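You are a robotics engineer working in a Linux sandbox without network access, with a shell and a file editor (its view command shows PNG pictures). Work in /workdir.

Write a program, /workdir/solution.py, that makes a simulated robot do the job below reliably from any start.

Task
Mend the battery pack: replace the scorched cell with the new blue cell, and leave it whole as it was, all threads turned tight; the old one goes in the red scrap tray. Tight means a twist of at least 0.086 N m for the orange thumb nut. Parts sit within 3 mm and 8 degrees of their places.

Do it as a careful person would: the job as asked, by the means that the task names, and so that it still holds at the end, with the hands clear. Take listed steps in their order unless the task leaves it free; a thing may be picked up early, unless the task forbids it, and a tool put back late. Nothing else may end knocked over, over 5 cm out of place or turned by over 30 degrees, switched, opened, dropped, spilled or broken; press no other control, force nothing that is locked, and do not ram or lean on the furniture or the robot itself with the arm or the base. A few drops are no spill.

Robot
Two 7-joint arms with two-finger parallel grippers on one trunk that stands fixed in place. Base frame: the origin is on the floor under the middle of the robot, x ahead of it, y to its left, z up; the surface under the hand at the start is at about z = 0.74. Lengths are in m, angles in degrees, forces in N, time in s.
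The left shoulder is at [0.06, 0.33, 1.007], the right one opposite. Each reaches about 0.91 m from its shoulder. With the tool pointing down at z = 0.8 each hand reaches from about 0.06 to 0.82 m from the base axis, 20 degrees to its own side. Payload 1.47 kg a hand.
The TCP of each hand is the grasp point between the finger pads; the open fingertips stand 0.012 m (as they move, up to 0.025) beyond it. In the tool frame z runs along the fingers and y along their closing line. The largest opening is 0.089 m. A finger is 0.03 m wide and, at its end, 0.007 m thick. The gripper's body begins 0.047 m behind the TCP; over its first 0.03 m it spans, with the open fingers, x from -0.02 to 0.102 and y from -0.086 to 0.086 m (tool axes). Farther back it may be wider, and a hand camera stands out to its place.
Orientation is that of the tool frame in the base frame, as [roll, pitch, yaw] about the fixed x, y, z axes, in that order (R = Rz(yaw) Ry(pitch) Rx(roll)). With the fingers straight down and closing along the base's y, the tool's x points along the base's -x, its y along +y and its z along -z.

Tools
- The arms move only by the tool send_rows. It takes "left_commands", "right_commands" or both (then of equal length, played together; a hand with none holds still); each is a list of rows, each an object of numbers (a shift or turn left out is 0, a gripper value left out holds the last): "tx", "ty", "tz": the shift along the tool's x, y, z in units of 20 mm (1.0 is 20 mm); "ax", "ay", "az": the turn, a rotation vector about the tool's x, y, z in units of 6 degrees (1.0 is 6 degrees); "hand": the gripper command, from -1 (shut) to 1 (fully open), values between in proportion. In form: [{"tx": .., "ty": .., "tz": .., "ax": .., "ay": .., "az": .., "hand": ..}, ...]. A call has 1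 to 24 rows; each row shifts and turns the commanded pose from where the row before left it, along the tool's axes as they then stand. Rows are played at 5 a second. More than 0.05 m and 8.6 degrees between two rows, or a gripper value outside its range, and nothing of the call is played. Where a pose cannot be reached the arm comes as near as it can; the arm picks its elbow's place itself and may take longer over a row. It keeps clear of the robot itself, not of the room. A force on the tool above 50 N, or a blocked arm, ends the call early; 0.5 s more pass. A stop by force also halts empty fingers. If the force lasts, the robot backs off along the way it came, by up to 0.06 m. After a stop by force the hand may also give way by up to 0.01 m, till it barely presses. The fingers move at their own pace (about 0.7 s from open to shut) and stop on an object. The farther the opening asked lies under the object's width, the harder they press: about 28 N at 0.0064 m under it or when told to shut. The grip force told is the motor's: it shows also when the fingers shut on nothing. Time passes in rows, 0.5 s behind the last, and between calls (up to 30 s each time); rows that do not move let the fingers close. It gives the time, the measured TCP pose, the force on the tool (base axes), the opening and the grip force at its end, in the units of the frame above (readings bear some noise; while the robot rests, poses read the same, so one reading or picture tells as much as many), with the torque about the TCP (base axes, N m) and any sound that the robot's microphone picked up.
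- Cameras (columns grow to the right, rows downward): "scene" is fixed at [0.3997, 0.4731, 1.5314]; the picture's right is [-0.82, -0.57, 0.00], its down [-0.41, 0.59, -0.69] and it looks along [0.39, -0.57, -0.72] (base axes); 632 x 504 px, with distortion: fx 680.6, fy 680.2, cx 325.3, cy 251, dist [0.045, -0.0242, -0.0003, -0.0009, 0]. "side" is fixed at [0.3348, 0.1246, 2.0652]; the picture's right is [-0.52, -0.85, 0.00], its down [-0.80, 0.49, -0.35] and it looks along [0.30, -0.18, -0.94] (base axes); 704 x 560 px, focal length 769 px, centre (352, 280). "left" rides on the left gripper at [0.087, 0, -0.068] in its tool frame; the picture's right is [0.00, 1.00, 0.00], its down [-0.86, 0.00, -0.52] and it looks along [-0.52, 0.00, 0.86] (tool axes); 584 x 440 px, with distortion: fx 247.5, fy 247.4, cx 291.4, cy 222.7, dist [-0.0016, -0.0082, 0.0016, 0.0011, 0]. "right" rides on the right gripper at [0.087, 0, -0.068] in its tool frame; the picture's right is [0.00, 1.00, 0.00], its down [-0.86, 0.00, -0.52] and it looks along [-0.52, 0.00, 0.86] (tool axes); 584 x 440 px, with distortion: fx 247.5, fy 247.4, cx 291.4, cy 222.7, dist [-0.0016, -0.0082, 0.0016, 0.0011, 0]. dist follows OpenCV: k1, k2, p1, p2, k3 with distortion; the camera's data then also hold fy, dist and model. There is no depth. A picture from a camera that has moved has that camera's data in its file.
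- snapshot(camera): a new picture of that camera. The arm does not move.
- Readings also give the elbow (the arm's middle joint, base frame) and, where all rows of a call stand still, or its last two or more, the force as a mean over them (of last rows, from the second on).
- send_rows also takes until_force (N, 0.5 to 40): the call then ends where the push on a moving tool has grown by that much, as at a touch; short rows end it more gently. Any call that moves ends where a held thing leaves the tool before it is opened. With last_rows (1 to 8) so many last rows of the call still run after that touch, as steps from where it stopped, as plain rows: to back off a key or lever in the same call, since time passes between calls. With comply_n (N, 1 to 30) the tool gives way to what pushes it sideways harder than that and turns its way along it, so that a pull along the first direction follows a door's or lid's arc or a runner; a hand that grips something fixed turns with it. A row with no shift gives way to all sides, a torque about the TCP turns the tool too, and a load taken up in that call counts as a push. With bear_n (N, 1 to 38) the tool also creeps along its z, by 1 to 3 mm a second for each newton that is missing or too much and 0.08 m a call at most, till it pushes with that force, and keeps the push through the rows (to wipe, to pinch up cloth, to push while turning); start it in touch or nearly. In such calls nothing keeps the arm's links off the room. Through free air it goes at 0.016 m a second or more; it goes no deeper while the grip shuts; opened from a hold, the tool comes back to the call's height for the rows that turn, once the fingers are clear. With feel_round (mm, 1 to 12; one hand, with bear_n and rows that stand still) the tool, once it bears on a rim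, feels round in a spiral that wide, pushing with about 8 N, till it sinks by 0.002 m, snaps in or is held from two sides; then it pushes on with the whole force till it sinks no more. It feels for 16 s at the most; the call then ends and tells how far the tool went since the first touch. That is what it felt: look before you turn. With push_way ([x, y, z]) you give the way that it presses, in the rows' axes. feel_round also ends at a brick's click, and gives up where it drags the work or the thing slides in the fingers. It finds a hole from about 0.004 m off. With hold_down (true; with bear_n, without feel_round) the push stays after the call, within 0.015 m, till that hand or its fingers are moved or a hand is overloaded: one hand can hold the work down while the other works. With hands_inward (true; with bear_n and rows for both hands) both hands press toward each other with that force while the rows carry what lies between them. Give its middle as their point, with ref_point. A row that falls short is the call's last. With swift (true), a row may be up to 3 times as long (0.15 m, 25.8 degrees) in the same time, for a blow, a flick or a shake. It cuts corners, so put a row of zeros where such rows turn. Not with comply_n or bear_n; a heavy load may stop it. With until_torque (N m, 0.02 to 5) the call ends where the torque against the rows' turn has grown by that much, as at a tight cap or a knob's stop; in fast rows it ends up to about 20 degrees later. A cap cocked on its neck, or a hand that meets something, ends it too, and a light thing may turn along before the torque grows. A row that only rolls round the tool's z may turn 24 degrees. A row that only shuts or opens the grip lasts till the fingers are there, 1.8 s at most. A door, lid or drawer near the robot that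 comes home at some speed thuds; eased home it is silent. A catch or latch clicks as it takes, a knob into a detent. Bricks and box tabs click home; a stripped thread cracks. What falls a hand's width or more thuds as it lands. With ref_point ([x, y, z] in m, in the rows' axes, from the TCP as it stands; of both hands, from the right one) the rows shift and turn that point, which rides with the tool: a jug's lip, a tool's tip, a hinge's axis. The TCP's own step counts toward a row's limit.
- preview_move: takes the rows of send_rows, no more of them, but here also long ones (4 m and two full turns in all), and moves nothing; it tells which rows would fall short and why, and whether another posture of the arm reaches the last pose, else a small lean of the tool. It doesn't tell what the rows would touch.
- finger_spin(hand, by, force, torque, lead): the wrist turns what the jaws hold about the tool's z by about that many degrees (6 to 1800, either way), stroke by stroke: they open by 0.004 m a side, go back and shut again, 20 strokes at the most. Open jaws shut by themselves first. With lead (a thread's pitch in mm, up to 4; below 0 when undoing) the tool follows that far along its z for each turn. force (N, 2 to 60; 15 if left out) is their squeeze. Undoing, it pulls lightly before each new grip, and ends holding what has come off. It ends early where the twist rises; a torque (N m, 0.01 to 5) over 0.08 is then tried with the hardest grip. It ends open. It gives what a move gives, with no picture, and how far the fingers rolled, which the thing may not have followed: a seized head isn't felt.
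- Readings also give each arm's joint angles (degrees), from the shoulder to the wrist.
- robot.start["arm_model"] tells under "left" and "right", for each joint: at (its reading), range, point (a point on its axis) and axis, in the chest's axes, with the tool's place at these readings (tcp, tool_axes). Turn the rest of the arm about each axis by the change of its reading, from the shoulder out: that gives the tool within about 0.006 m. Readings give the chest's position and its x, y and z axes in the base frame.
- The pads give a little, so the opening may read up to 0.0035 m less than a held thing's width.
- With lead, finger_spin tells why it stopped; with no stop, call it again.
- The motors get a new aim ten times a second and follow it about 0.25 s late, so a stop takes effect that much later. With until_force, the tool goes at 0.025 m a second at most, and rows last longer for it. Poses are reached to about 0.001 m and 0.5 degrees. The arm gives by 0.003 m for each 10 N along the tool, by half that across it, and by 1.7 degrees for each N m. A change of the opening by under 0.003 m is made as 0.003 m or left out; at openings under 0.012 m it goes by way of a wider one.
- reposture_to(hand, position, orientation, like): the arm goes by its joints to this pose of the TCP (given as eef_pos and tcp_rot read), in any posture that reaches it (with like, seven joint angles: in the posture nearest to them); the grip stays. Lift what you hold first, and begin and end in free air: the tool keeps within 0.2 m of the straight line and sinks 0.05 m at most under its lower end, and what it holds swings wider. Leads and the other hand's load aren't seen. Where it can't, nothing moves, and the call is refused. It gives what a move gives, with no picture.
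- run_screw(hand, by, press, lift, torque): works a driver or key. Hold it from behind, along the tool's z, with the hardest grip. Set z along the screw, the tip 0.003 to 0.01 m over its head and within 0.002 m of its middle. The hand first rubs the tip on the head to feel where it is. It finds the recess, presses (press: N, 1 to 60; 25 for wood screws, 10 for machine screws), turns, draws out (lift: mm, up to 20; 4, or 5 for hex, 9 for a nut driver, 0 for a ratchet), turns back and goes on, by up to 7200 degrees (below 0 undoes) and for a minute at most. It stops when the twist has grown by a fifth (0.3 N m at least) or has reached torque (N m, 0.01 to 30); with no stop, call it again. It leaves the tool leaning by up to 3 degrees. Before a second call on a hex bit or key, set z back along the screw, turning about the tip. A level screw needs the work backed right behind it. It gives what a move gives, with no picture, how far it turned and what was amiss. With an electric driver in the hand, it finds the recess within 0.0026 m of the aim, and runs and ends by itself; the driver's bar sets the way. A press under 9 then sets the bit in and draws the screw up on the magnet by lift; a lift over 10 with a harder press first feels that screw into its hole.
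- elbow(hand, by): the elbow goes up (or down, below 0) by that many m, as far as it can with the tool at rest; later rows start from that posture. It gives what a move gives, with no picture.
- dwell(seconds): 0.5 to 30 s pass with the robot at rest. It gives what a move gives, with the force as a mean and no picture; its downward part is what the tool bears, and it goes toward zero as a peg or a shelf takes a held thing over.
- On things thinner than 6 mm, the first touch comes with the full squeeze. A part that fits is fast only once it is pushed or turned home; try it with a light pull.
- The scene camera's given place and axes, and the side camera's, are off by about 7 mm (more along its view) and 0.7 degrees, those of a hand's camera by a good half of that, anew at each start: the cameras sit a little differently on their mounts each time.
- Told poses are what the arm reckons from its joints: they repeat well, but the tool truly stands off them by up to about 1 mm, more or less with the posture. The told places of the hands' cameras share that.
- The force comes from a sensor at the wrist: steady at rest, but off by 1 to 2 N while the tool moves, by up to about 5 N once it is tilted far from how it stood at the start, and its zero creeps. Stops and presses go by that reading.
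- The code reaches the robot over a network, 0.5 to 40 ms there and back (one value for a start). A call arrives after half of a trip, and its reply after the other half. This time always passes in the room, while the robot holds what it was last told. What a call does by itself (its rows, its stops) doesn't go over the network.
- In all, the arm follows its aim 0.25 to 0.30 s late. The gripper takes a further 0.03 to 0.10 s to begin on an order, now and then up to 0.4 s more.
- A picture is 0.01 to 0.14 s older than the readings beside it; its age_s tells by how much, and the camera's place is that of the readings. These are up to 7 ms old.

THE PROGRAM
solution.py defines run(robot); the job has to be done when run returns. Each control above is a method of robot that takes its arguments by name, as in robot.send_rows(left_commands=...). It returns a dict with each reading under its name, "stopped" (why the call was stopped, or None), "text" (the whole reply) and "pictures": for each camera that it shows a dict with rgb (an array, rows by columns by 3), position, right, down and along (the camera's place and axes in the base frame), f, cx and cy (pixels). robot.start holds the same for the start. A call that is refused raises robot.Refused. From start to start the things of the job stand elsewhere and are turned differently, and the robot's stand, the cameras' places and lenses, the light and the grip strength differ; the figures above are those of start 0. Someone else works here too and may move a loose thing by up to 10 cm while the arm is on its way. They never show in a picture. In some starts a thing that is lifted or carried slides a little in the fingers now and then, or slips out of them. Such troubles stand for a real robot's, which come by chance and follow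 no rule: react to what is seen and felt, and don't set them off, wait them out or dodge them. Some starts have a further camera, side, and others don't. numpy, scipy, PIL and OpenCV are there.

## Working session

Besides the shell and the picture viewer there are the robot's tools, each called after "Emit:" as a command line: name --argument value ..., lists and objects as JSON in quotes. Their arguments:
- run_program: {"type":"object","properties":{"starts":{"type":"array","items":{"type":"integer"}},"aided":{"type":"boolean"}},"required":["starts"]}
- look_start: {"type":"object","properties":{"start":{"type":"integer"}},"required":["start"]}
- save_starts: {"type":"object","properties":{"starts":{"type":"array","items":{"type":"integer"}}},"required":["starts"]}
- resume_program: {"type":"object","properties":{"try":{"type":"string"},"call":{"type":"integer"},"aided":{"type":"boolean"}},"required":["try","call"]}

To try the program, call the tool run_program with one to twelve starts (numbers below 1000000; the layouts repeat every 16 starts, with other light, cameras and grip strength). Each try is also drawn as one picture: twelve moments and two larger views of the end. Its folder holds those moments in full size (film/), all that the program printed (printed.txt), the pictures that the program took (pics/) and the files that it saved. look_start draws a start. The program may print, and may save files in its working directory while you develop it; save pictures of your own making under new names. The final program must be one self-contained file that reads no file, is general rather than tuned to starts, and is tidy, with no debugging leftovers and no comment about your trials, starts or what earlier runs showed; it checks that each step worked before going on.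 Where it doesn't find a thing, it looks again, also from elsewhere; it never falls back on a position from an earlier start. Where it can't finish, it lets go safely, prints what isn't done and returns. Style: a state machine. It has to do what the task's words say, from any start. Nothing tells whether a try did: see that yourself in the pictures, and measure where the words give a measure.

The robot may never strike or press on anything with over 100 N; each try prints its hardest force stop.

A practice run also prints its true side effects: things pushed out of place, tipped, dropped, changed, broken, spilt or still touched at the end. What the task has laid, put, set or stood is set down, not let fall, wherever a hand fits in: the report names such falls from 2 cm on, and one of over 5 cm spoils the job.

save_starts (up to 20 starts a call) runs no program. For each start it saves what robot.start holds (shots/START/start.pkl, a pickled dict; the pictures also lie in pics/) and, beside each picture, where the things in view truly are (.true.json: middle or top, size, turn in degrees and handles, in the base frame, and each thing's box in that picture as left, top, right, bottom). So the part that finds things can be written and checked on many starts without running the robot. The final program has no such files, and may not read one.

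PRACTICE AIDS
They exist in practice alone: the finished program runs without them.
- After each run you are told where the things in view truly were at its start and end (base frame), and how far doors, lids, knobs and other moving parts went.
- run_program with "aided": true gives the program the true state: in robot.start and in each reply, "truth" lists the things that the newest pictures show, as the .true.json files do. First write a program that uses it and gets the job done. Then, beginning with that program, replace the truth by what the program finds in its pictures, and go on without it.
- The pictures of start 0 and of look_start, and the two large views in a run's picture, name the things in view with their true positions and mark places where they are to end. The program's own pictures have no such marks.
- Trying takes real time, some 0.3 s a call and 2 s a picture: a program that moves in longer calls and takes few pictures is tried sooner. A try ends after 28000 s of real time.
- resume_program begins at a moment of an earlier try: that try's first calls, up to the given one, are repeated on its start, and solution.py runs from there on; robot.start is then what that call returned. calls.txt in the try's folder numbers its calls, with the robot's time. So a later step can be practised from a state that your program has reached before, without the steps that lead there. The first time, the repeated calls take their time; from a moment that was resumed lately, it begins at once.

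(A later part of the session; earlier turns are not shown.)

```bash
cd /workdir; sed -n 1,400p src/d_job.py
```

```text
# ------------------------------------------------------------------------------ workbench

class Bench:
    """What is known of the table and the things on it, and the looking that keeps it true."""

    def __init__(self, robot):
        self.arms = [Arm(robot, "left"), Arm(robot, "right")]
        self.active = None      # the arm at work; the other stands by
        self.holder, self.scrap = make_holder(), make_scrap_tray()
        self.cover, self.board = make_cover(), make_board()
        self.nuts = [make_nut(-STUD_X), make_nut(STUD_X)]
        self.new_cell, self.old_cell = make_new_cell(), make_old_cell()
        self.cells = [self.old_cell, self.new_cell]
        self.parts = [self.cover, self.board, *self.nuts, *self.cells]
        self.grid = map_grid(WORK_AREA)
        self.bare = np.zeros(self.grid.shape[:2], bool)     # where the bare mat has been seen

    def use(self, arm):
        for other in self.arms:
            if other is not arm:
                other.stand_by()
        self.active = arm
        return arm

    def nearest_arm(self, pose):
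        return min(self.arms, key=lambda arm: apart(pose, frame(arm.shoulder)) + 0.05 * arm.balks_near(pose))

    def pose_of(self, thing):
        if thing.place is Place.PACK:
            return self.holder.pose @ thing.seat
        for arm in self.arms:
            if arm.held is thing:
                return arm.pose @ arm.grasp
        return thing.pose

    def lose(self, part, why):
        """Note that a part has to be searched for; returns the setback to raise."""
        part.pose, part.place = self.pose_of(part), Place.LOST
        return Setback(f"the {part.name} {why}")

    def load(self, pose, but=None):
        """Boxes round what the holder carries, were it at `pose`."""
        boxes = placed(pose, self.holder.boxes[1:])
        for part in self.parts:
            if part.place is Place.PACK and part is not but:
                boxes += placed(pose @ part.seat, part.boxes)
        return boxes

    def standing(self, but=None):
        """Boxes round every known thing on the table."""
        boxes = []
        if but is not self.holder and self.holder.pose is not None:
            boxes += placed(self.holder.pose, self.holder.boxes[:1]) + self.load(self.holder.pose, but)
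        for thing in (self.scrap, *self.parts):
            resting = thing.place in (Place.TABLE, Place.SCRAP, Place.ASKEW)
            if resting and thing is not but and thing.pose is not None:
                boxes += placed(thing.pose, thing.boxes)
        return boxes

    def obstacles(self, but=None):
        return np.vstack([box_points(box) for box in self.standing(but)])

    def in_hand(self, view):
        return [box for arm in self.arms if arm.held is not None and arm.mount is view.mount
                for box in placed(view.tool @ arm.grasp, arm.held.boxes)]

    def fit_standing(self, views, thing, start, reach=6.0):
        """Fit a thing that stands on the table or on a tray's floor."""
        others = self.standing(thing)

        def blockers(pose, view):
            return others + self.in_hand(view) + (self.load(pose) if thing is self.holder else [])

        def slack(height):
            return ON_TABLE + (0.0, 0.0, height, 0.0, 0.0, 0.0)

        if thing in (self.holder, self.scrap):
            trusted = any(arm.calibrated and arm.mount is views[0].mount for arm in self.arms)
            return fit(views, thing.pieces, at_height(start, TABLE), slack(0.0 if trusted else 0.005),
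                       blockers, reach)
        loose = fit(views, thing.pieces, start, slack(0.002), blockers, reach).pose
        floor = TABLE + (TRAY_FLOOR if loose[2, 3] > TABLE + TRAY_FLOOR / 2 else 0.0)
        return fit(views, thing.pieces, at_height(loose, floor), ON_TABLE, blockers, 4.0)

    def sightings(self, view, thing):
        """The poses at which one view shows an upright thing, nearest its last place first."""
        def starts():
            blockers = self.standing(thing) + self.in_hand(view)
            if thing.pose is None:
                yield from guesses(view, thing, WORK_AREA, blockers)
                return
            yield thing.pose
            area = [(max(low, middle - 0.15), min(high, middle + 0.15))
                    for middle, (low, high) in zip(thing.pose[:2, 3], WORK_AREA)]
            for pose in sorted(guesses(view, thing, area, blockers), key=lambda pose: apart(pose, thing.pose)):
                yield pose if pose[:2, 0] @ thing.pose[:2, 0] >= 0 else pose @ turn("z", 180.0)

        for start in starts():
            result = self.fit_standing([view], thing, start, reach=10.0)
            if result.holds(*thing.clarity):
                yield result.pose

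    def spot(self, view, thing):
        """Look for an upright thing in one view and note where it is; returns whether it shows."""
        pose = next(self.sightings(view, thing), None)
        if pose is not None:
            thing.pose = pose
        return pose is not None

    def spot_in(self, views, thing):
        """Likewise, but a new place counts only once a second view bears it out, which it
        doesn't for a picture of the thing on a leaflet."""
        earlier = [] if thing.pose is None else [thing.pose]
        for view in views:
            fresh = []
            for pose in self.sightings(view, thing):
                if any(apart(pose, other) < 0.015 for other in earlier):
                    thing.pose = pose
                    return True
                fresh.append(pose)
            earlier += fresh
        return False

    def seated_at(self, views, part):
        """Where a part is that sits on or a little over its seat in the pack, or None."""
        seat = self.holder.pose @ part.seat
        if part in self.cells:      # its neighbours leave little but its cap in view
            cap, colour = transform(seat, CELL_CAP), "brown" if part is self.old_cell else "white"
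            shares = [view.values(view.patches[colour], cap).mean() for view in views if view.sees(cap).all()]
            return seat if shares and np.mean(shares) > 0.7 else None
        others = [box for other in self.parts if other.place is Place.PACK and other is not part
                  and other.seat[2, 3] + other.height > part.seat[2, 3] + part.height
                  for box in placed(self.pose_of(other), other.boxes)]
        slack = np.array([0.002, 0.002, 0.005, 0.01, 0.01, 0.01])
        results = [fit(views, part.pieces, raised(seat, rise), slack, lambda pose, view: others, 5.0)
                   for rise in (0.0, 0.005, 0.015, 0.03)]
        result = max(results, key=lambda result: result.support)
        return result.pose if result.holds(support=0.5) else None

    def stations(self, arm):
        """Poses from which an arm's camera takes in its side of the table."""
        spots = ((0.40, 0.18, -160.0), (0.58, 0.14, -160.0), (0.56, 0.30, -110.0), (0.50, 0.10, 100.0))
        return [arm.drawn_in(hand_pose((x, y * arm.sign, 1.04), heading * arm.sign))
                for x, y, heading in spots]

    def look_from(self, arm, pose):
        self.use(arm).travel(arm.drawn_in(pose))
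        if arm.held is None and arm.opening < MAX_OPENING - 0.003:
            arm.fingers(MAX_OPENING)
        return arm.look()

    def search(self, thing):
        """Look for an upright thing from above its last place, then all over the table."""
        arms = [arm for arm in self.arms if arm.held is not None] or self.arms
        plan = [(arm, pose) for arm in arms for pose in self.stations(arm)]
        if thing.pose is not None:
            arm = arms[0] if len(arms) == 1 else self.nearest_arm(thing.pose)
            plan[:0] = [(arm, hand_pose((*thing.pose[:2, 3], SEARCH_HEIGHT), heading * arm.sign))
                        for heading in (-160.0, -70.0, 100.0)]
        if not self.spot_in((self.look_from(arm, pose) for arm, pose in plan), thing):
            raise Setback(f"the {thing.name} can't be found")

    def calibrate(self, arm):
        """Find how the camera sits on the hand from views all round the closed pack."""
        start = at_height(self.holder.pose, TABLE)
        rounds = zip(np.linspace(-158.0, 134.0, 7) * arm.sign, (0.97, 0.91, 0.94, 0.91, 0.94, 0.91, 0.93))
        views = [self.look_from(arm, hand_pose((*start[:2, 3], height), heading) @ frame((0.015, 0.0, 0.0)))
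                 for heading, height in rounds]
        pieces = self.holder.pieces + [Piece(transform(nut.seat, nut.body), "orange") for nut in self.nuts]
        for reach in (16.0, 4.0):
            result = fit(views, pieces, start, ON_TABLE,
                         lambda pose, view: placed(pose @ self.cover.seat, self.cover.boxes),
                         reach, calibrate=True)
            start = result.pose
            for view in views:
                view.mount = result.mount
        if not result.holds():
            self.search(self.holder)
            raise Setback("the views of the pack don't agree")
        self.holder.pose, arm.mount, arm.calibrated = result.pose, result.mount, True
        return views

    def mat_evidence(self, view):
        return evidence(view, np.where(view.masks["mat"], 1.0, -1.0), self.grid, TABLE,
                        self.standing() + self.in_hand(view))

    def room_at(self, points):
        """The width of bare mat round some points."""
        room = cv2.distanceTransform(np.pad(self.bare, 1).astype(np.uint8), cv2.DIST_L2, 3)[1:-1, 1:-1]
        cells = np.round((points[:, :2] - self.grid[0, 0]) / MAP_STEP).astype(int)
        cells = np.clip(cells, 0, np.array(room.shape) - 1)
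        return room[cells[:, 0], cells[:, 1]].min(initial=100.0) * MAP_STEP

    def check_grasp(self, arm, view):
        """Measure how the held thing sits in the fingers now; it may have slid down or pitched."""
        thing, (shift, pitch) = arm.held, arm.held.play
        pads = frame(transform(view.tool, (0.0, 0.0, PAD_MIDDLE))) @ turn("z", arm.heading(view.tool))
        slack = np.array([shift, 0.0005, 0.004, 0.005, pitch, 0.005]) + 2e-5

        def attempt(slide, lean):
            start = nudged(view.tool @ arm.grasp, np.array([0.0, 0.0, -slide, 0.0, lean, 0.0]), pads)
            return fit([view], thing.pieces, start, slack, reach=7.0, pivot=pads)

        result = attempt(0.0, 0.0)
        if not result.holds(support=0.75):
            slides = np.arange(max(-0.016, -thing.height / 4), min(thing.height, 0.03), 0.004)
            tries = [attempt(slide, lean) for slide in slides for lean in {-2 * pitch, 0.0, 2 * pitch}]
            result = max([result, *tries], key=lambda result: result.support
                         - 8.0 * np.linalg.norm((result.pose - view.tool @ arm.grasp)[:3, 3]))
        if result.holds(support=0.45):
            arm.grasp = inverse(view.tool) @ result.pose


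class Finder:
    """Finds a part that got away, however it has landed."""

    def __init__(self, bench):
        self.bench = bench

    def look_round(self, point, height):
        arm = self.bench.nearest_arm(frame(point))
        x, y = max(point[0], 0.36), np.clip(point[1], 0.17 - SIDE_LIMIT, SIDE_LIMIT - 0.17)
        headings = (np.array([-150.0, -60.0, 30.0, 120.0]) + RANDOM.uniform(-10.0, 10.0)) * arm.sign
        if abs(arm.heading(arm.pose) - headings[-1]) < abs(arm.heading(arm.pose) - headings[0]):
            headings = headings[::-1]
        self.bench.use(arm).rise_to(height)
        return [self.bench.look_from(arm, hand_pose((x, y, height), heading) @ frame((0.05, 0.0, 0.0)))
                for heading in headings]

    def supported(self, part, pose):
        """Whether a pose has the part resting on the table or on a known thing."""
        points = box_points(placed(pose, part.boxes)[0])
        return (points[:, 2].min() < TABLE + 0.018
                or min(box_distance(box, points).min() for box in self.bench.standing(part)) < 0.008)

    def candidates(self, views, part, radius):
        """Rough poses that fit the views, the likeliest first."""
        matcher = Silhouettes(views, part, self.bench.standing(part))
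        poses = [matcher.best_pose(seed) for seed in matcher.seeds(part.pose[:3, 3], radius, count=4)]
        poses = [pose for pose in poses if matcher.agreement(pose) > 0.2 and self.supported(part, pose)]
        return sorted(poses, key=lambda pose: 0.5 * apart(pose, part.pose) - matcher.agreement(pose)
                      + 0.6 * max(0.0, matcher.agreement(pose, scale=1.5)))[:2]

    def rough_poses(self, part):
        bench = self.bench
        views = self.look_round(transform(part.pose, part.middle), SEARCH_HEIGHT)
        if apart(part.pose, bench.holder.pose) < 0.2:
            bench.spot_in(views, bench.holder)
            seated = None if part.seat is None else bench.seated_at(views, part)
            if seated is not None:
                yield seated
        yield from self.candidates(views, part, radius=0.25)
        views += [bench.look_from(arm, pose) for arm in bench.arms for pose in bench.stations(arm)]
        yield from self.candidates(views, part, radius=1.0)

    def right_way_round(self, matcher, pose, part):
        """Of the poses with about the same silhouette, the one that the part is really in."""
        flips = [pose @ frame(part.middle) @ turn(axis, angle) @ frame(-part.middle)
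                 for axis, angle in (("x", 0.0), ("x", 180.0), ("y", 180.0), ("z", 180.0))]
        middle = transform(pose, [part.middle])
        under = [corners([box])[:, 2].max() for box in matcher.known if box.colour is not None
                 and any(box_distance(box, middle - np.outer(np.arange(0.0, 0.02, 0.004), UP)) == 0.0)]
        floor = max([height for height in under if height < middle[0, 2]], default=TABLE + TRAY_FLOOR / 2)

        def merit(flip):
            if part.marks is not None:
                looks = matcher.marks_show(flip)
            else:
                looks = matcher.agreement(flip) - 30.0 * abs(transform(flip, part.points)[:, 2].min() - floor)
            return looks + 1e-3 * flip[:3, 0] @ part.pose[:3, 0]

        return max(flips, key=merit)

    def measure(self, views, part, rough):
        """The part's exact pose, from close views round a rough one, or None."""
        known = self.bench.standing(part)
        matcher = Silhouettes(views, part, known)

        def fitted(start, slack=ANYHOW, reach=6.0):
            result = fit(views, outlines(part, start), start, slack, lambda pose, view: known, reach,
                         pivot=frame(transform(start, part.middle)))
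            return result._replace(support=result.support * (matcher.agreement(result.pose) > 0.3))

        best = fitted(rough)
        for reach in (6.0, 12.0, 20.0):
            if best.holds(support=0.65):
                break
            loose = self.right_way_round(matcher, matcher.best_pose(transform(rough, part.middle)), part)
            best = max(best, fitted(loose, reach=reach), fitted(levelled(part, loose), reach=reach),
                       key=lambda result: result.support)
            if matcher.agreement(loose) < 0.3:
                break
        if not best.holds(support=0.45):
            blurred = part.round and matcher.agreement(loose) > 0.6 and self.supported(part, loose)
            return loose if blurred else None
        level = levelled(part, best.pose)
        gap = transform(level, part.points)[:, 2].min() - TABLE
        in_tray = gap > TRAY_FLOOR / 2 and self.bench.room_at(transform(level, [part.middle])) == 0.0
        flat = fitted(raised(level, TRAY_FLOOR * in_tray - gap), ON_TABLE)
        if gap < 2 * TRAY_FLOOR and flat.support > best.support - 0.1:
            best = flat
        return self.right_way_round(matcher, best.pose, part) if self.supported(part, best.pose) else None

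    def place_of(self, part, pose):
        bench, upright = self.bench, np.radians(tilt_of(pose)) * max(part.length, part.height) < 0.005
        if part.seat is not None:
            seat = bench.holder.pose @ part.seat
            square = part.round or abs(pose[:3, 1] @ seat[:3, 0]) < 0.03
            rise = pose[2, 3] - seat[2, 3] - (THREAD_LENGTH if part in bench.nuts else 0.0)
            if upright and square and apart(pose, seat) < 0.003 and rise < 0.003:
                return Place.PACK
            if part in bench.cells and apart(pose, seat) < 0.008 and tilt_of(pose) < 20.0 and rise < 0.018:
                part.fallen = True      # it leans in its socket, and the usual grip squares it up
                return Place.PACK
        if part is bench.old_cell and not part.fallen:
            inside = np.abs(transform(inverse(bench.scrap.pose) @ pose, part.points)[:, :2]).max(axis=0)
            if np.all(inside < (bench.scrap.length / 2, bench.scrap.width / 2)):
                return Place.SCRAP
        return Place.TABLE if upright and pose[2, 3] < TABLE + TRAY_FLOOR + 0.003 else Place.ASKEW

    def find(self, part):
        bench = self.bench
        for rough in self.rough_poses(part):
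            height = max(0.91, transform(rough, part.points)[:, 2].max() + 0.09)
            views = self.look_round(transform(rough, part.middle), height)
            pose = bench.seated_at(views, part) if part in bench.cells and part.seat is not None else None
            if pose is None:
                pose = self.measure(views, part, rough)
            if pose is not None:
                part.place = self.place_of(part, pose)
                part.pose = frame(pose[:3, 3]) @ turn("z", yaw_of(pose)) if part.place is Place.TABLE else pose
                return
        raise Setback(f"the {part.name} can't be found")


# -------------------------------------------------------------------------------- handling

class Grip(namedtuple("Grip", "cost tool span top")):
    """A tool pose at which the fingers span a thing, and the side to have on top afterwards."""

    @property
    def opening(self):
        return min(self.span + 0.012, MAX_OPENING)


def drawn_back(tool, rise):
    """A tool pose lifted in the plane of the fingers, so that they slide past what they span."""
    way = UP - tool[2, 1] * tool[:3, 1]
    return frame(rise * way / way[2]) @ tool


def stance(thing, grasp, top=UP):
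    """A held thing's pose when it rests over the origin, `top` up, with the hand's heading 0."""
    across = (grasp[1, :3] @ top) * top - grasp[1, :3]
    across /= np.linalg.norm(across)
    axes = np.array([np.cross(across, top), across, top])
    return frame(-np.r_[(axes @ thing.middle)[:2], (thing.points @ top).min()], axes)


def turns_left(thing, top):
    """How many quarter turns in the fingers make a thing upright from having `top` up."""
    if abs(top[2]) > 0.5:
        return 0 if top[2] > 0.0 else 2
    return 1 if thing.round or abs(top[0]) > 0.5 else 2


def closing_frames(thing, pose):
    """Turns of a thing's own frame that bring y across two of its opposite sides."""
    spins = [turn("x", angle) for angle in (0.0, 90.0, 180.0, 270.0)]
    if not thing.round:
        return spins
    level = turn("z", np.degrees(np.arctan2(pose[2, 1], pose[2, 0])))
    return [level @ spin for spin in spins + [turn("z", angle) for angle in range(15, 360, 15)]]


def righting_grips(thing, pose):
    """Grips on a thing as it lies, each with a side that pitching the hand can then bring on top.
    The cheap ones hold well, near its middle, and bring it nearest to upright."""
    core = box_points(thing.boxes[0], (0.008, 0.008, 0.005))
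    if thing.round:     # the pads touch a rod only along a line
        core = np.outer(np.linspace(*np.unique(thing.body[:, 2]), 30), UP)
    middle = transform(pose, thing.middle)
    body, core = (transform(pose, points) - middle for points in (thing.points, core))
    radius = max(thing.length, thing.height) / 2 + 0.015
    pads = lattice(np.arange(-radius, radius, 0.002), [0.0], np.arange(-radius, radius, 0.002))
    shifts = pads - PAD_MIDDLE * UP

    def awkward(pitch):
        return 0.15 * ((pitch - 15.0) / 60.0) ** 4 + 0.001 * abs(pitch)

    for spin, pitch in product(closing_frames(thing, pose), range(-30, 76, 15)):
        across = (pose @ spin)[:3, 1]
        span = np.ptp(body @ across)
        if abs(across[2]) > 0.6 or span > MAX_OPENING - 0.006:
            continue
        heading, roll = np.degrees([np.arctan2(across[0], -across[1]), -np.arcsin(across[2])])
        axes = hand_pose(middle, heading, pitch, roll)[:3, :3]
        hand = corners(hand_boxes(span)) @ axes.T
        x, z = np.unique(np.round(core @ axes[:, ::2], 4), axis=0).T[:, None] - shifts.T[::2, :, None]
```

```bash
cd /workdir; sed -n 400,760p src/d_job.py
```

```text
        x, z = np.unique(np.round(core @ axes[:, ::2], 4), axis=0).T[:, None] - shifts.T[::2, :, None]
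        inset = np.minimum(0.015 - np.abs(x), np.minimum(fingertip(span) - z, z + 0.010))
        hold = inset.clip(0.0, 0.004).sum(axis=1)
        hold /= hold.max()

        def overhang(up):
            return (body @ up).min() + 0.001 - (hand @ up).min() - shifts @ axes.T @ up

        costs = 0.5 * (1.0 - hold) + 2.0 * np.linalg.norm(pads, axis=1) + awkward(pitch) + 0.3 * abs(across[2])
        costs[(hold < 0.1) | (z.min(axis=1) < -0.030) | (overhang(UP) > 0.0)] = np.inf
        for top in (sign * spin[:3, axis] for axis in (0, 2) for sign in (1.0, -1.0)):
            up, turns = pose[:3, :3] @ top, turns_left(thing, top)
            final_pitch = np.degrees(np.arctan2(up @ axes[:, 0], -up @ axes[:, 2]))
            if -32.0 < final_pitch < 77.0:
                gap = overhang(up).clip(0.0)    # left under the thing when the hand meets the table
                total = costs + turns + awkward(final_pitch) + 15.0 * gap + RANDOM.uniform(0, 0.08, len(gap))
                total[gap > (0.008 if thing.round and turns else 0.0)] = np.inf
                yield from (Grip(total[i], frame(middle + axes @ shifts[i], axes), span, top)
                            for i in np.argsort(total)[:3 if thing.round else 20] if np.isfinite(total[i]))


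class Handler:
    """Picking things up, setting them down and fitting them into the pack."""

    def __init__(self, bench):
        self.bench = bench

    def grips(self, thing, pose, pitch):
        """The tool poses that grip a thing standing at `pose`."""
        in_row = thing.place is Place.PACK and thing not in self.bench.nuts
        pads = (0.0, 0.0, thing.grip_height + 0.0003 * pitch - PAD_MIDDLE)
        return [pose @ hand_pose(pads, heading, pitch) @ frame((0.0, 0.0, -PAD_MIDDLE))
                for heading in range(0, 360, 15 if thing.round and not in_row else 180)]

    def choose_grip(self, thing, onward):
        """The arm and the grip, in the thing's frame, that suit both ends of its way best.

        `onward(arm, grasp)` tells the stretch needed where the thing is to go."""
        bench, pose = self.bench, self.bench.pose_of(thing)
        obstacles, choices = bench.obstacles(thing), []
        for pitch in (0.0, 10.0, 20.0) if thing in bench.cells else (0.0,):
            for tool in self.grips(thing, pose, pitch):
                room = 0.02 if thing.place is Place.PACK else clearance(tool, thing.opening, obstacles)
                for arm in bench.arms:
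                    if room > 0.002 and arm.reaches(tool, MAX_STRETCH + 0.012):
                        there = onward(arm, inverse(tool) @ pose)
                        cost = (max(arm.stretch(tool), there, 0.56) + 10 * max(0.0, there - MAX_STRETCH)
                                + 0.002 * pitch + 4 * max(0.0, 0.02 - room) + 0.01 * arm.stretch(tool)
                                + 0.00002 * abs(arm.sign * arm.heading(tool) + 120.0) + 0.1 * arm.balks_near(tool))
                        choices.append((cost, arm, inverse(pose) @ tool))
        if not choices:
            thing.pose, thing.place = pose, Place.ASKEW
            raise Setback(f"the {thing.name} can't be gripped in the usual way where it stands")
        return min(choices, key=lambda choice: choice[0])[1:]

    def pack_vantage(self, arm, tool):
        """A pose beside the pack, near the tool pose given, with the plate in plain view."""
        pose = self.bench.holder.pose
        across = pose[:3, 1] * np.sign(pose[:3, 1] @ (arm.shoulder - pose[:3, 3]))
        aside = 0.075 if arm.held is None or arm.held.round else 0.14
        position = (*(pose[:3, 3] + aside * across)[:2], max(arm.carry_height(tool), 0.92))
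        poses = [hand_pose(position, yaw_of(pose) + side) for side in (0.0, 180.0)]
        return arm.drawn_in(min(poses, key=lambda pose: abs(arm.heading(pose) - arm.heading(tool))
                                + 1000 * (not arm.reaches(pose, 1.0))))

    def close_in(self, arm, target, tool_for):
        """Look at a standing thing from two sides, ending at the pose `tool_for()` over it.

        Returns the last view, or None if the thing wasn't where it was expected."""
        bench, before, tool = self.bench, target.pose, tool_for()
        if target is bench.holder:
            vantage = self.pack_vantage(arm, tool)
        else:
            heading, height = arm.heading(tool), max(arm.carry_height(tool), tool[2, 3] + 0.04)
            vantage = arm.drawn_in(hand_pose((*tool[:2, 3], height), heading - np.sign(heading) * 70.0))
        arm.travel(vantage)
        views = [arm.look()]
        if not bench.spot(views[0], target):
            if target in bench.parts:
                raise bench.lose(target, "isn't standing where it was")
            bench.search(target)
            return None
        if apart(target.pose, before) > 0.02:
            return None
        if arm.held is not None:
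            bench.check_grasp(arm, views[0])
        arm.travel(arm.drawn_in(tool_for()))
        views.append(arm.look())
        result = bench.fit_standing(views, target, target.pose)
        if not result.holds(support=0.55):
            return None
        target.pose = result.pose
        return views[1]

    def view_pack(self, arm):
        """Look at the pack from where the hand is and from beside it; returns the two views."""
        bench = self.bench
        for _ in range(3):
            before, views = bench.holder.pose, [arm.look()]
            arm.travel(self.pack_vantage(arm, arm.pose))
            views.append(arm.look())
            if not bench.spot(views[1], bench.holder):
                bench.search(bench.holder)
            if apart(bench.holder.pose, before) < 0.005:
                break
        return views

    def rise_over_seat(self, views, part):
        """How far over its seat a part is seen to sit; it counts as lost if it isn't there."""
        pose = self.bench.seated_at(views, part)
        seat = self.bench.pose_of(part)
        if pose is None or apart(pose, seat) > 0.003:
            raise self.bench.lose(part, "doesn't show in its place")
        return pose[2, 3] - seat[2, 3]

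    def over(self, tool, thing, gap=0.015):
        """A tool pose drawn back until the fingertips are clear of a thing, or of the pack's studs."""
        top = transform(self.bench.pose_of(thing), thing.points)[:, 2].max()
        if thing.place is Place.PACK:
            top = TABLE + STUD_TOP + 0.005
        return drawn_back(tool, top + gap - transform(tool, corners(hand_boxes(0.018)))[:, 2].min())

    def descend(self, arm, tool, thing):
        """Lower the open fingers round a thing; returns whether they got there."""
        arm.move(self.over(tool, thing, gap=0.007))
        arm.feel(tool, force=4.0)
        if arm.pose[2, 3] - tool[2, 3] > 0.002:
            arm.move(self.over(tool, thing), step=0.01)
            return False
        return True

    def reach_for(self, thing, onward=lambda arm, grasp: 0.0):
        """Bring a hand's open fingers round an upright thing; returns the arm."""
        bench = self.bench
        target = bench.holder if thing.place is Place.PACK else thing
        for _ in range(4):
            arm, grip = self.choose_grip(thing, onward)
            bench.use(arm).fingers(0.07 if thing.fallen and thing.place is Place.PACK else thing.opening)
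            if (self.close_in(arm, target, lambda: self.over(bench.pose_of(thing) @ grip, thing))
                    and self.descend(arm, bench.pose_of(thing) @ grip, thing)):
                return arm
        raise bench.lose(thing, "can't be got between the fingers")

    def grip(self, arm, thing, span=None):
        """Shut the fingers on a thing and check that it is between them."""
        opening = arm.opening
        arm.fingers(0.0)
        arm.span = arm.opening
        if abs(arm.span - (span or thing.width)) > 0.004:
            arm.fingers(opening)
            raise self.bench.lose(thing, "isn't between the fingers")

    def hold(self, arm, thing, top=UP):
        """Note that the gripped thing now goes with the hand, centred and squared by the fingers."""
        pose = self.bench.pose_of(thing)
        if thing.place is not Place.ASKEW:
            flipped = not thing.round and pose[:2, 0] @ arm.pose[:2, 0] < 0
            pose = frame(pose[:3, 3]) @ turn("z", arm.heading(arm.pose) + 180.0 * flipped)
        arm.grasp = inverse(arm.pose) @ pose
        arm.grasp[1, 3] -= transform(arm.grasp, thing.middle)[1]
        arm.held, arm.top, thing.place, thing.fallen = thing, top, Place.HAND, False

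    def lift(self, arm, *waypoints):
        """Lift the thing just gripped without forcing it; if it sticks, put it back."""
        thing, start = arm.held, arm.pose
        for goal in waypoints:
            if all(arm.feel(goal, force=6.0) for _ in range(3)):
                arm.feel(start, force=3.0)
                self.let_go(arm, Place.LOST)
                raise Setback(f"the {thing.name} doesn't come free")

    def take(self, thing, onward=lambda arm, grasp: 0.0):
        """Pick an upright thing up from the table or out of the pack; returns the arm."""
        in_pack = thing.place is Place.PACK
        arm = self.reach_for(thing, onward)
        self.grip(arm, thing)
        self.hold(arm, thing)
        self.lift(arm, raised(arm.pose, STUD_TOP + 0.006 - thing.seat[2, 3] if in_pack else 0.02))
        if in_pack:
            self.bench.check_grasp(arm, arm.look())
        return arm

    def arm_for(self, tool, opening, obstacles):
        """The arm that best gets its open fingers to a pose that may be far from upright, or None."""
        arms = [arm for arm in self.bench.arms
                if arm.reaches(tool) and arm.reaches(at_height(tool, SEARCH_HEIGHT), 1.0)]
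        if (arms and np.abs(transform(tool, corners(hand_boxes(opening)))[:, 1]).max() < SIDE_LIMIT
                and all(clearance(drawn_back(tool, rise), opening, obstacles) > 0.002
                        for rise in (0.0, 0.02, 0.04, 0.07))):
            return min(arms, key=lambda arm: arm.stretch(tool) + arm.balks_near(tool))
        return None

    def choose_righting_grip(self, thing):
        obstacles = self.bench.obstacles(thing)
        for grip in sorted(righting_grips(thing, thing.pose), key=lambda grip: grip.cost):
            arm = self.arm_for(grip.tool, grip.opening, obstacles)
            if arm is not None:
                return arm, grip
        thing.fallen = False
        raise self.bench.lose(thing, "lies where no hand can get at it")

    def take_askew(self, thing):
        """Pick a thing up as it lies, level it and lift it clear; returns the arm."""
        bench, pose = self.bench, thing.pose
        arm, grip = self.choose_righting_grip(thing)
        hover = self.over(grip.tool, thing)
        bench.use(arm).rise_to(SEARCH_HEIGHT)
        arm.travel(arm.drawn_in(at_height(hover, SEARCH_HEIGHT)))
        arm.fingers(grip.opening)
        arm.move(hover, step=0.025)
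        if Silhouettes([arm.look()], thing, bench.standing(thing)).agreement(pose) < -0.1:
            raise bench.lose(thing, "has moved")
        if not self.descend(arm, grip.tool, thing):
            raise bench.lose(thing, "can't be got between the fingers")
        self.grip(arm, thing, grip.span)
        self.hold(arm, thing, grip.top)
        level = pose if thing.round else levelled(thing, pose)
        level = raised(level, (transform(pose, thing.points) - transform(level, thing.points))[:, 2].max() + 0.003)
        rise = 0.02
        if apart(pose, bench.holder.pose) < 0.09:
            rise = max(rise, TABLE + STUD_TOP + 0.006 - transform(level, thing.points)[:, 2].min())
        tool = level @ inverse(pose) @ arm.pose
        self.lift(arm, tool, raised(tool, rise))
        return arm

    def lower(self, arm, tool, beyond=0.006, step=0.003):
        """Lower the hand until what it holds is borne; returns how far above `tool` that is."""
        for _ in range(3):
            before = arm.pose[2, 3]
            touched = arm.feel(raised(tool, -beyond), 3.0, step)
            gap = arm.pose[2, 3] - tool[2, 3]
            if not touched or gap < 0.002 or before - arm.pose[2, 3] < 0.001:
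                break
        return gap

    def let_go(self, arm, place):
        """Open the fingers and lift them clear."""
        thing = arm.held
        thing.pose, thing.place, arm.held = arm.pose @ arm.grasp, place, None
        arm.fingers(min(arm.span + thing.opening - thing.width, MAX_OPENING))
        arm.move(arm.drawn_in(self.over(arm.pose, thing)), step=0.012)

    def set_down(self, arm, pose, place):
        """Set the held thing down at a pose and see that it stays there."""
        bench, thing, upright = self.bench, arm.held, arm.top[2] > 0.5
        arm.travel(arm.drawn_in(raised(pose @ inverse(arm.grasp), 0.03)))
        bench.check_grasp(arm, arm.look())
        tool = pose @ inverse(arm.grasp)
        arm.move(raised(tool, 0.014), step=0.01)
        self.lower(arm, tool, beyond=0.012, step=0.0015)
        self.let_go(arm, place)
        thing.pose = pose
        if not upright or not bench.spot(arm.look(), thing):
            thing.place = Place.LOST

    def parking_spot(self, arm, arms):
        """A bare spot near the pack for the held thing, where all the arms given get at it and,
        if it isn't upright yet, where there is room to turn it further."""
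        bench, thing = self.bench, arm.held
        obstacles = bench.obstacles(thing)
        hand = np.vstack([box_points(box, (0.02, 0.02, 0.02)) for box in hand_boxes(arm.span)])
        resting, turns = raised(stance(thing, arm.grasp, arm.top), TABLE), turns_left(thing, arm.top)
        grips = sorted(righting_grips(thing, resting), key=lambda grip: grip.cost) if turns else []
        grips = [grip for grip in grips if turns_left(thing, grip.top) < turns][:40:3]
        wish = bench.holder.pose[:2, 3] + (-0.15, 0.10 * arm.sign)
        spots = bench.grid[::8, ::8][bench.bare[::8, ::8]]
        spots = spots[np.argsort(np.linalg.norm((spots - wish) * (1.8, 1.0), axis=1))][:500]
        headings = (-150.0, -90.0, 90.0, -30.0) if thing.round else (-90.0, 90.0, -155.0, -30.0)
        for margin, (x, y), heading in product((1.0, 0.5), spots, headings):
            spot = frame((x, y, 0.0)) @ turn("z", heading * arm.sign)
            pose, above = spot @ resting, hand_pose((x, y, TABLE + 0.05), 0.0)
            tool, box = pose @ inverse(arm.grasp), placed(pose, thing.boxes)[0]
            low = transform(tool, hand)
            if (x > 0.32 and arm.reaches(tool, 0.60) and not arm.balks_near(tool)
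                    and all(each.reaches(above, 0.60) for each in arms)
                    and box_distance(box, obstacles).min() > 0.05 * margin
                    and clearance(tool, arm.span + 0.02, obstacles) > 0.015 * margin
                    and bench.room_at(box_points(box)) > 0.03 * margin
                    and bench.room_at(low[low[:, 2] < TABLE + 0.025]) > 0.0
                    and (not grips or any(self.arm_for(spot @ grip.tool, grip.opening + 0.01, obstacles)
                                          for grip in grips))):
                return pose
        raise Setback(f"there is no room on the table for the {thing.name}")

    def park(self, arm, arms=None):
        """Set the held thing down on a bare spot of the table."""
        bench, thing = self.bench, arm.held
        for _ in range(3):
            pose = self.parking_spot(arm, arms or [arm])
            tool = pose @ inverse(arm.grasp)
            arm.travel(at_height(tool, arm.carry_height(tool)))
            view = arm.look()
            bench.check_grasp(arm, view)
            taken = cv2.erode((bench.mat_evidence(view) < -0.5).astype(np.uint8), np.ones((5, 5), np.uint8))
            bench.bare &= (taken == 0) | (np.linalg.norm(bench.grid - pose[:2, 3], axis=-1) > 0.11)
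            if bench.room_at(transform(pose, box_points(thing.boxes[0]))) > 0.012:
                break
        self.set_down(arm, pose, Place.TABLE)

    def take_to(self, thing, onward):
        """Pick a thing up with a hand that reaches where it is to go, by way of the table if need be."""
        arm = self.take(thing, onward)
        if onward(arm, arm.grasp) > MAX_STRETCH + 0.012:
            self.park(arm, self.bench.arms)
            if thing.place is not Place.TABLE:
                raise Setback(f"the {thing.name} didn't stay where it was put")
            arm = self.take(thing, onward)
        return arm

    def seat_pose(self, arm, thing, grasp, lift=0.0):
        """The tool pose that brings a thing, held as `grasp`, to its seat in the pack."""
        seat = raised(self.bench.holder.pose @ thing.seat, lift)
        if thing in self.bench.nuts:
            poses = [frame(seat[:3, 3]) @ turn("z", -150.0 * arm.sign) @ stance(thing, grasp)]
        elif thing.round:
            poses = [seat @ turn("z", side) @ stance(thing, grasp) for side in (0.0, 180.0)]
        else:
            poses = [seat]
        return min((pose @ inverse(grasp) for pose in poses),
                   key=lambda tool: round(arm.stretch(tool), 3) + 10 * (not arm.reaches(tool, 1.0))
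                   + 1e-6 * arm.sign * arm.heading(tool))

    def install(self, thing, mouth, lift=0.0):
        """Fetch a thing and lower it onto its seat; `mouth` is the height, over that, at which it
        meets its guide. Returns the arm, still holding it."""
        bench, clear = self.bench, STUD_TOP + 0.006 - thing.seat[2, 3] - lift

        def onward(arm, grasp):
            tool = self.seat_pose(arm, thing, grasp)
            return arm.stretch(tool) if arm.reaches(tool, 1.0) else 1.0

        def tool_at(height, shift=(0.0, 0.0)):
            return frame((*shift, 0.0)) @ self.seat_pose(arm, thing, arm.grasp, lift + height)

        arm = self.take_to(thing, onward)
        for shift in ((0.0, 0.0), (0.0, 0.0), (0.001, 0.0), (-0.001, 0.0), (0.0, 0.001), (0.0, -0.001)):
            view = self.close_in(arm, bench.holder, lambda: tool_at(clear))
            if view is None:
                continue
            bench.check_grasp(arm, view)
            arm.move(tool_at(clear, shift))
            if clear - mouth > 0.012:
                arm.feel(tool_at(mouth + 0.005, shift), force=3.0)
            gap = self.lower(arm, tool_at(0.0, shift))
            if 0.0025 < gap < mouth + 0.003:
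                arm.play([{"tx": 0.0}] * 15, bear_n=4.0, comply_n=1.0)
                gap = self.lower(arm, at_height(arm.pose, tool_at(0.0)[2, 3]))
            if gap <= 0.0025:
                return arm
            arm.feel(raised(arm.pose, clear - gap), force=8.0)
        raise Setback(f"the {thing.name} doesn't go onto its seat")
```

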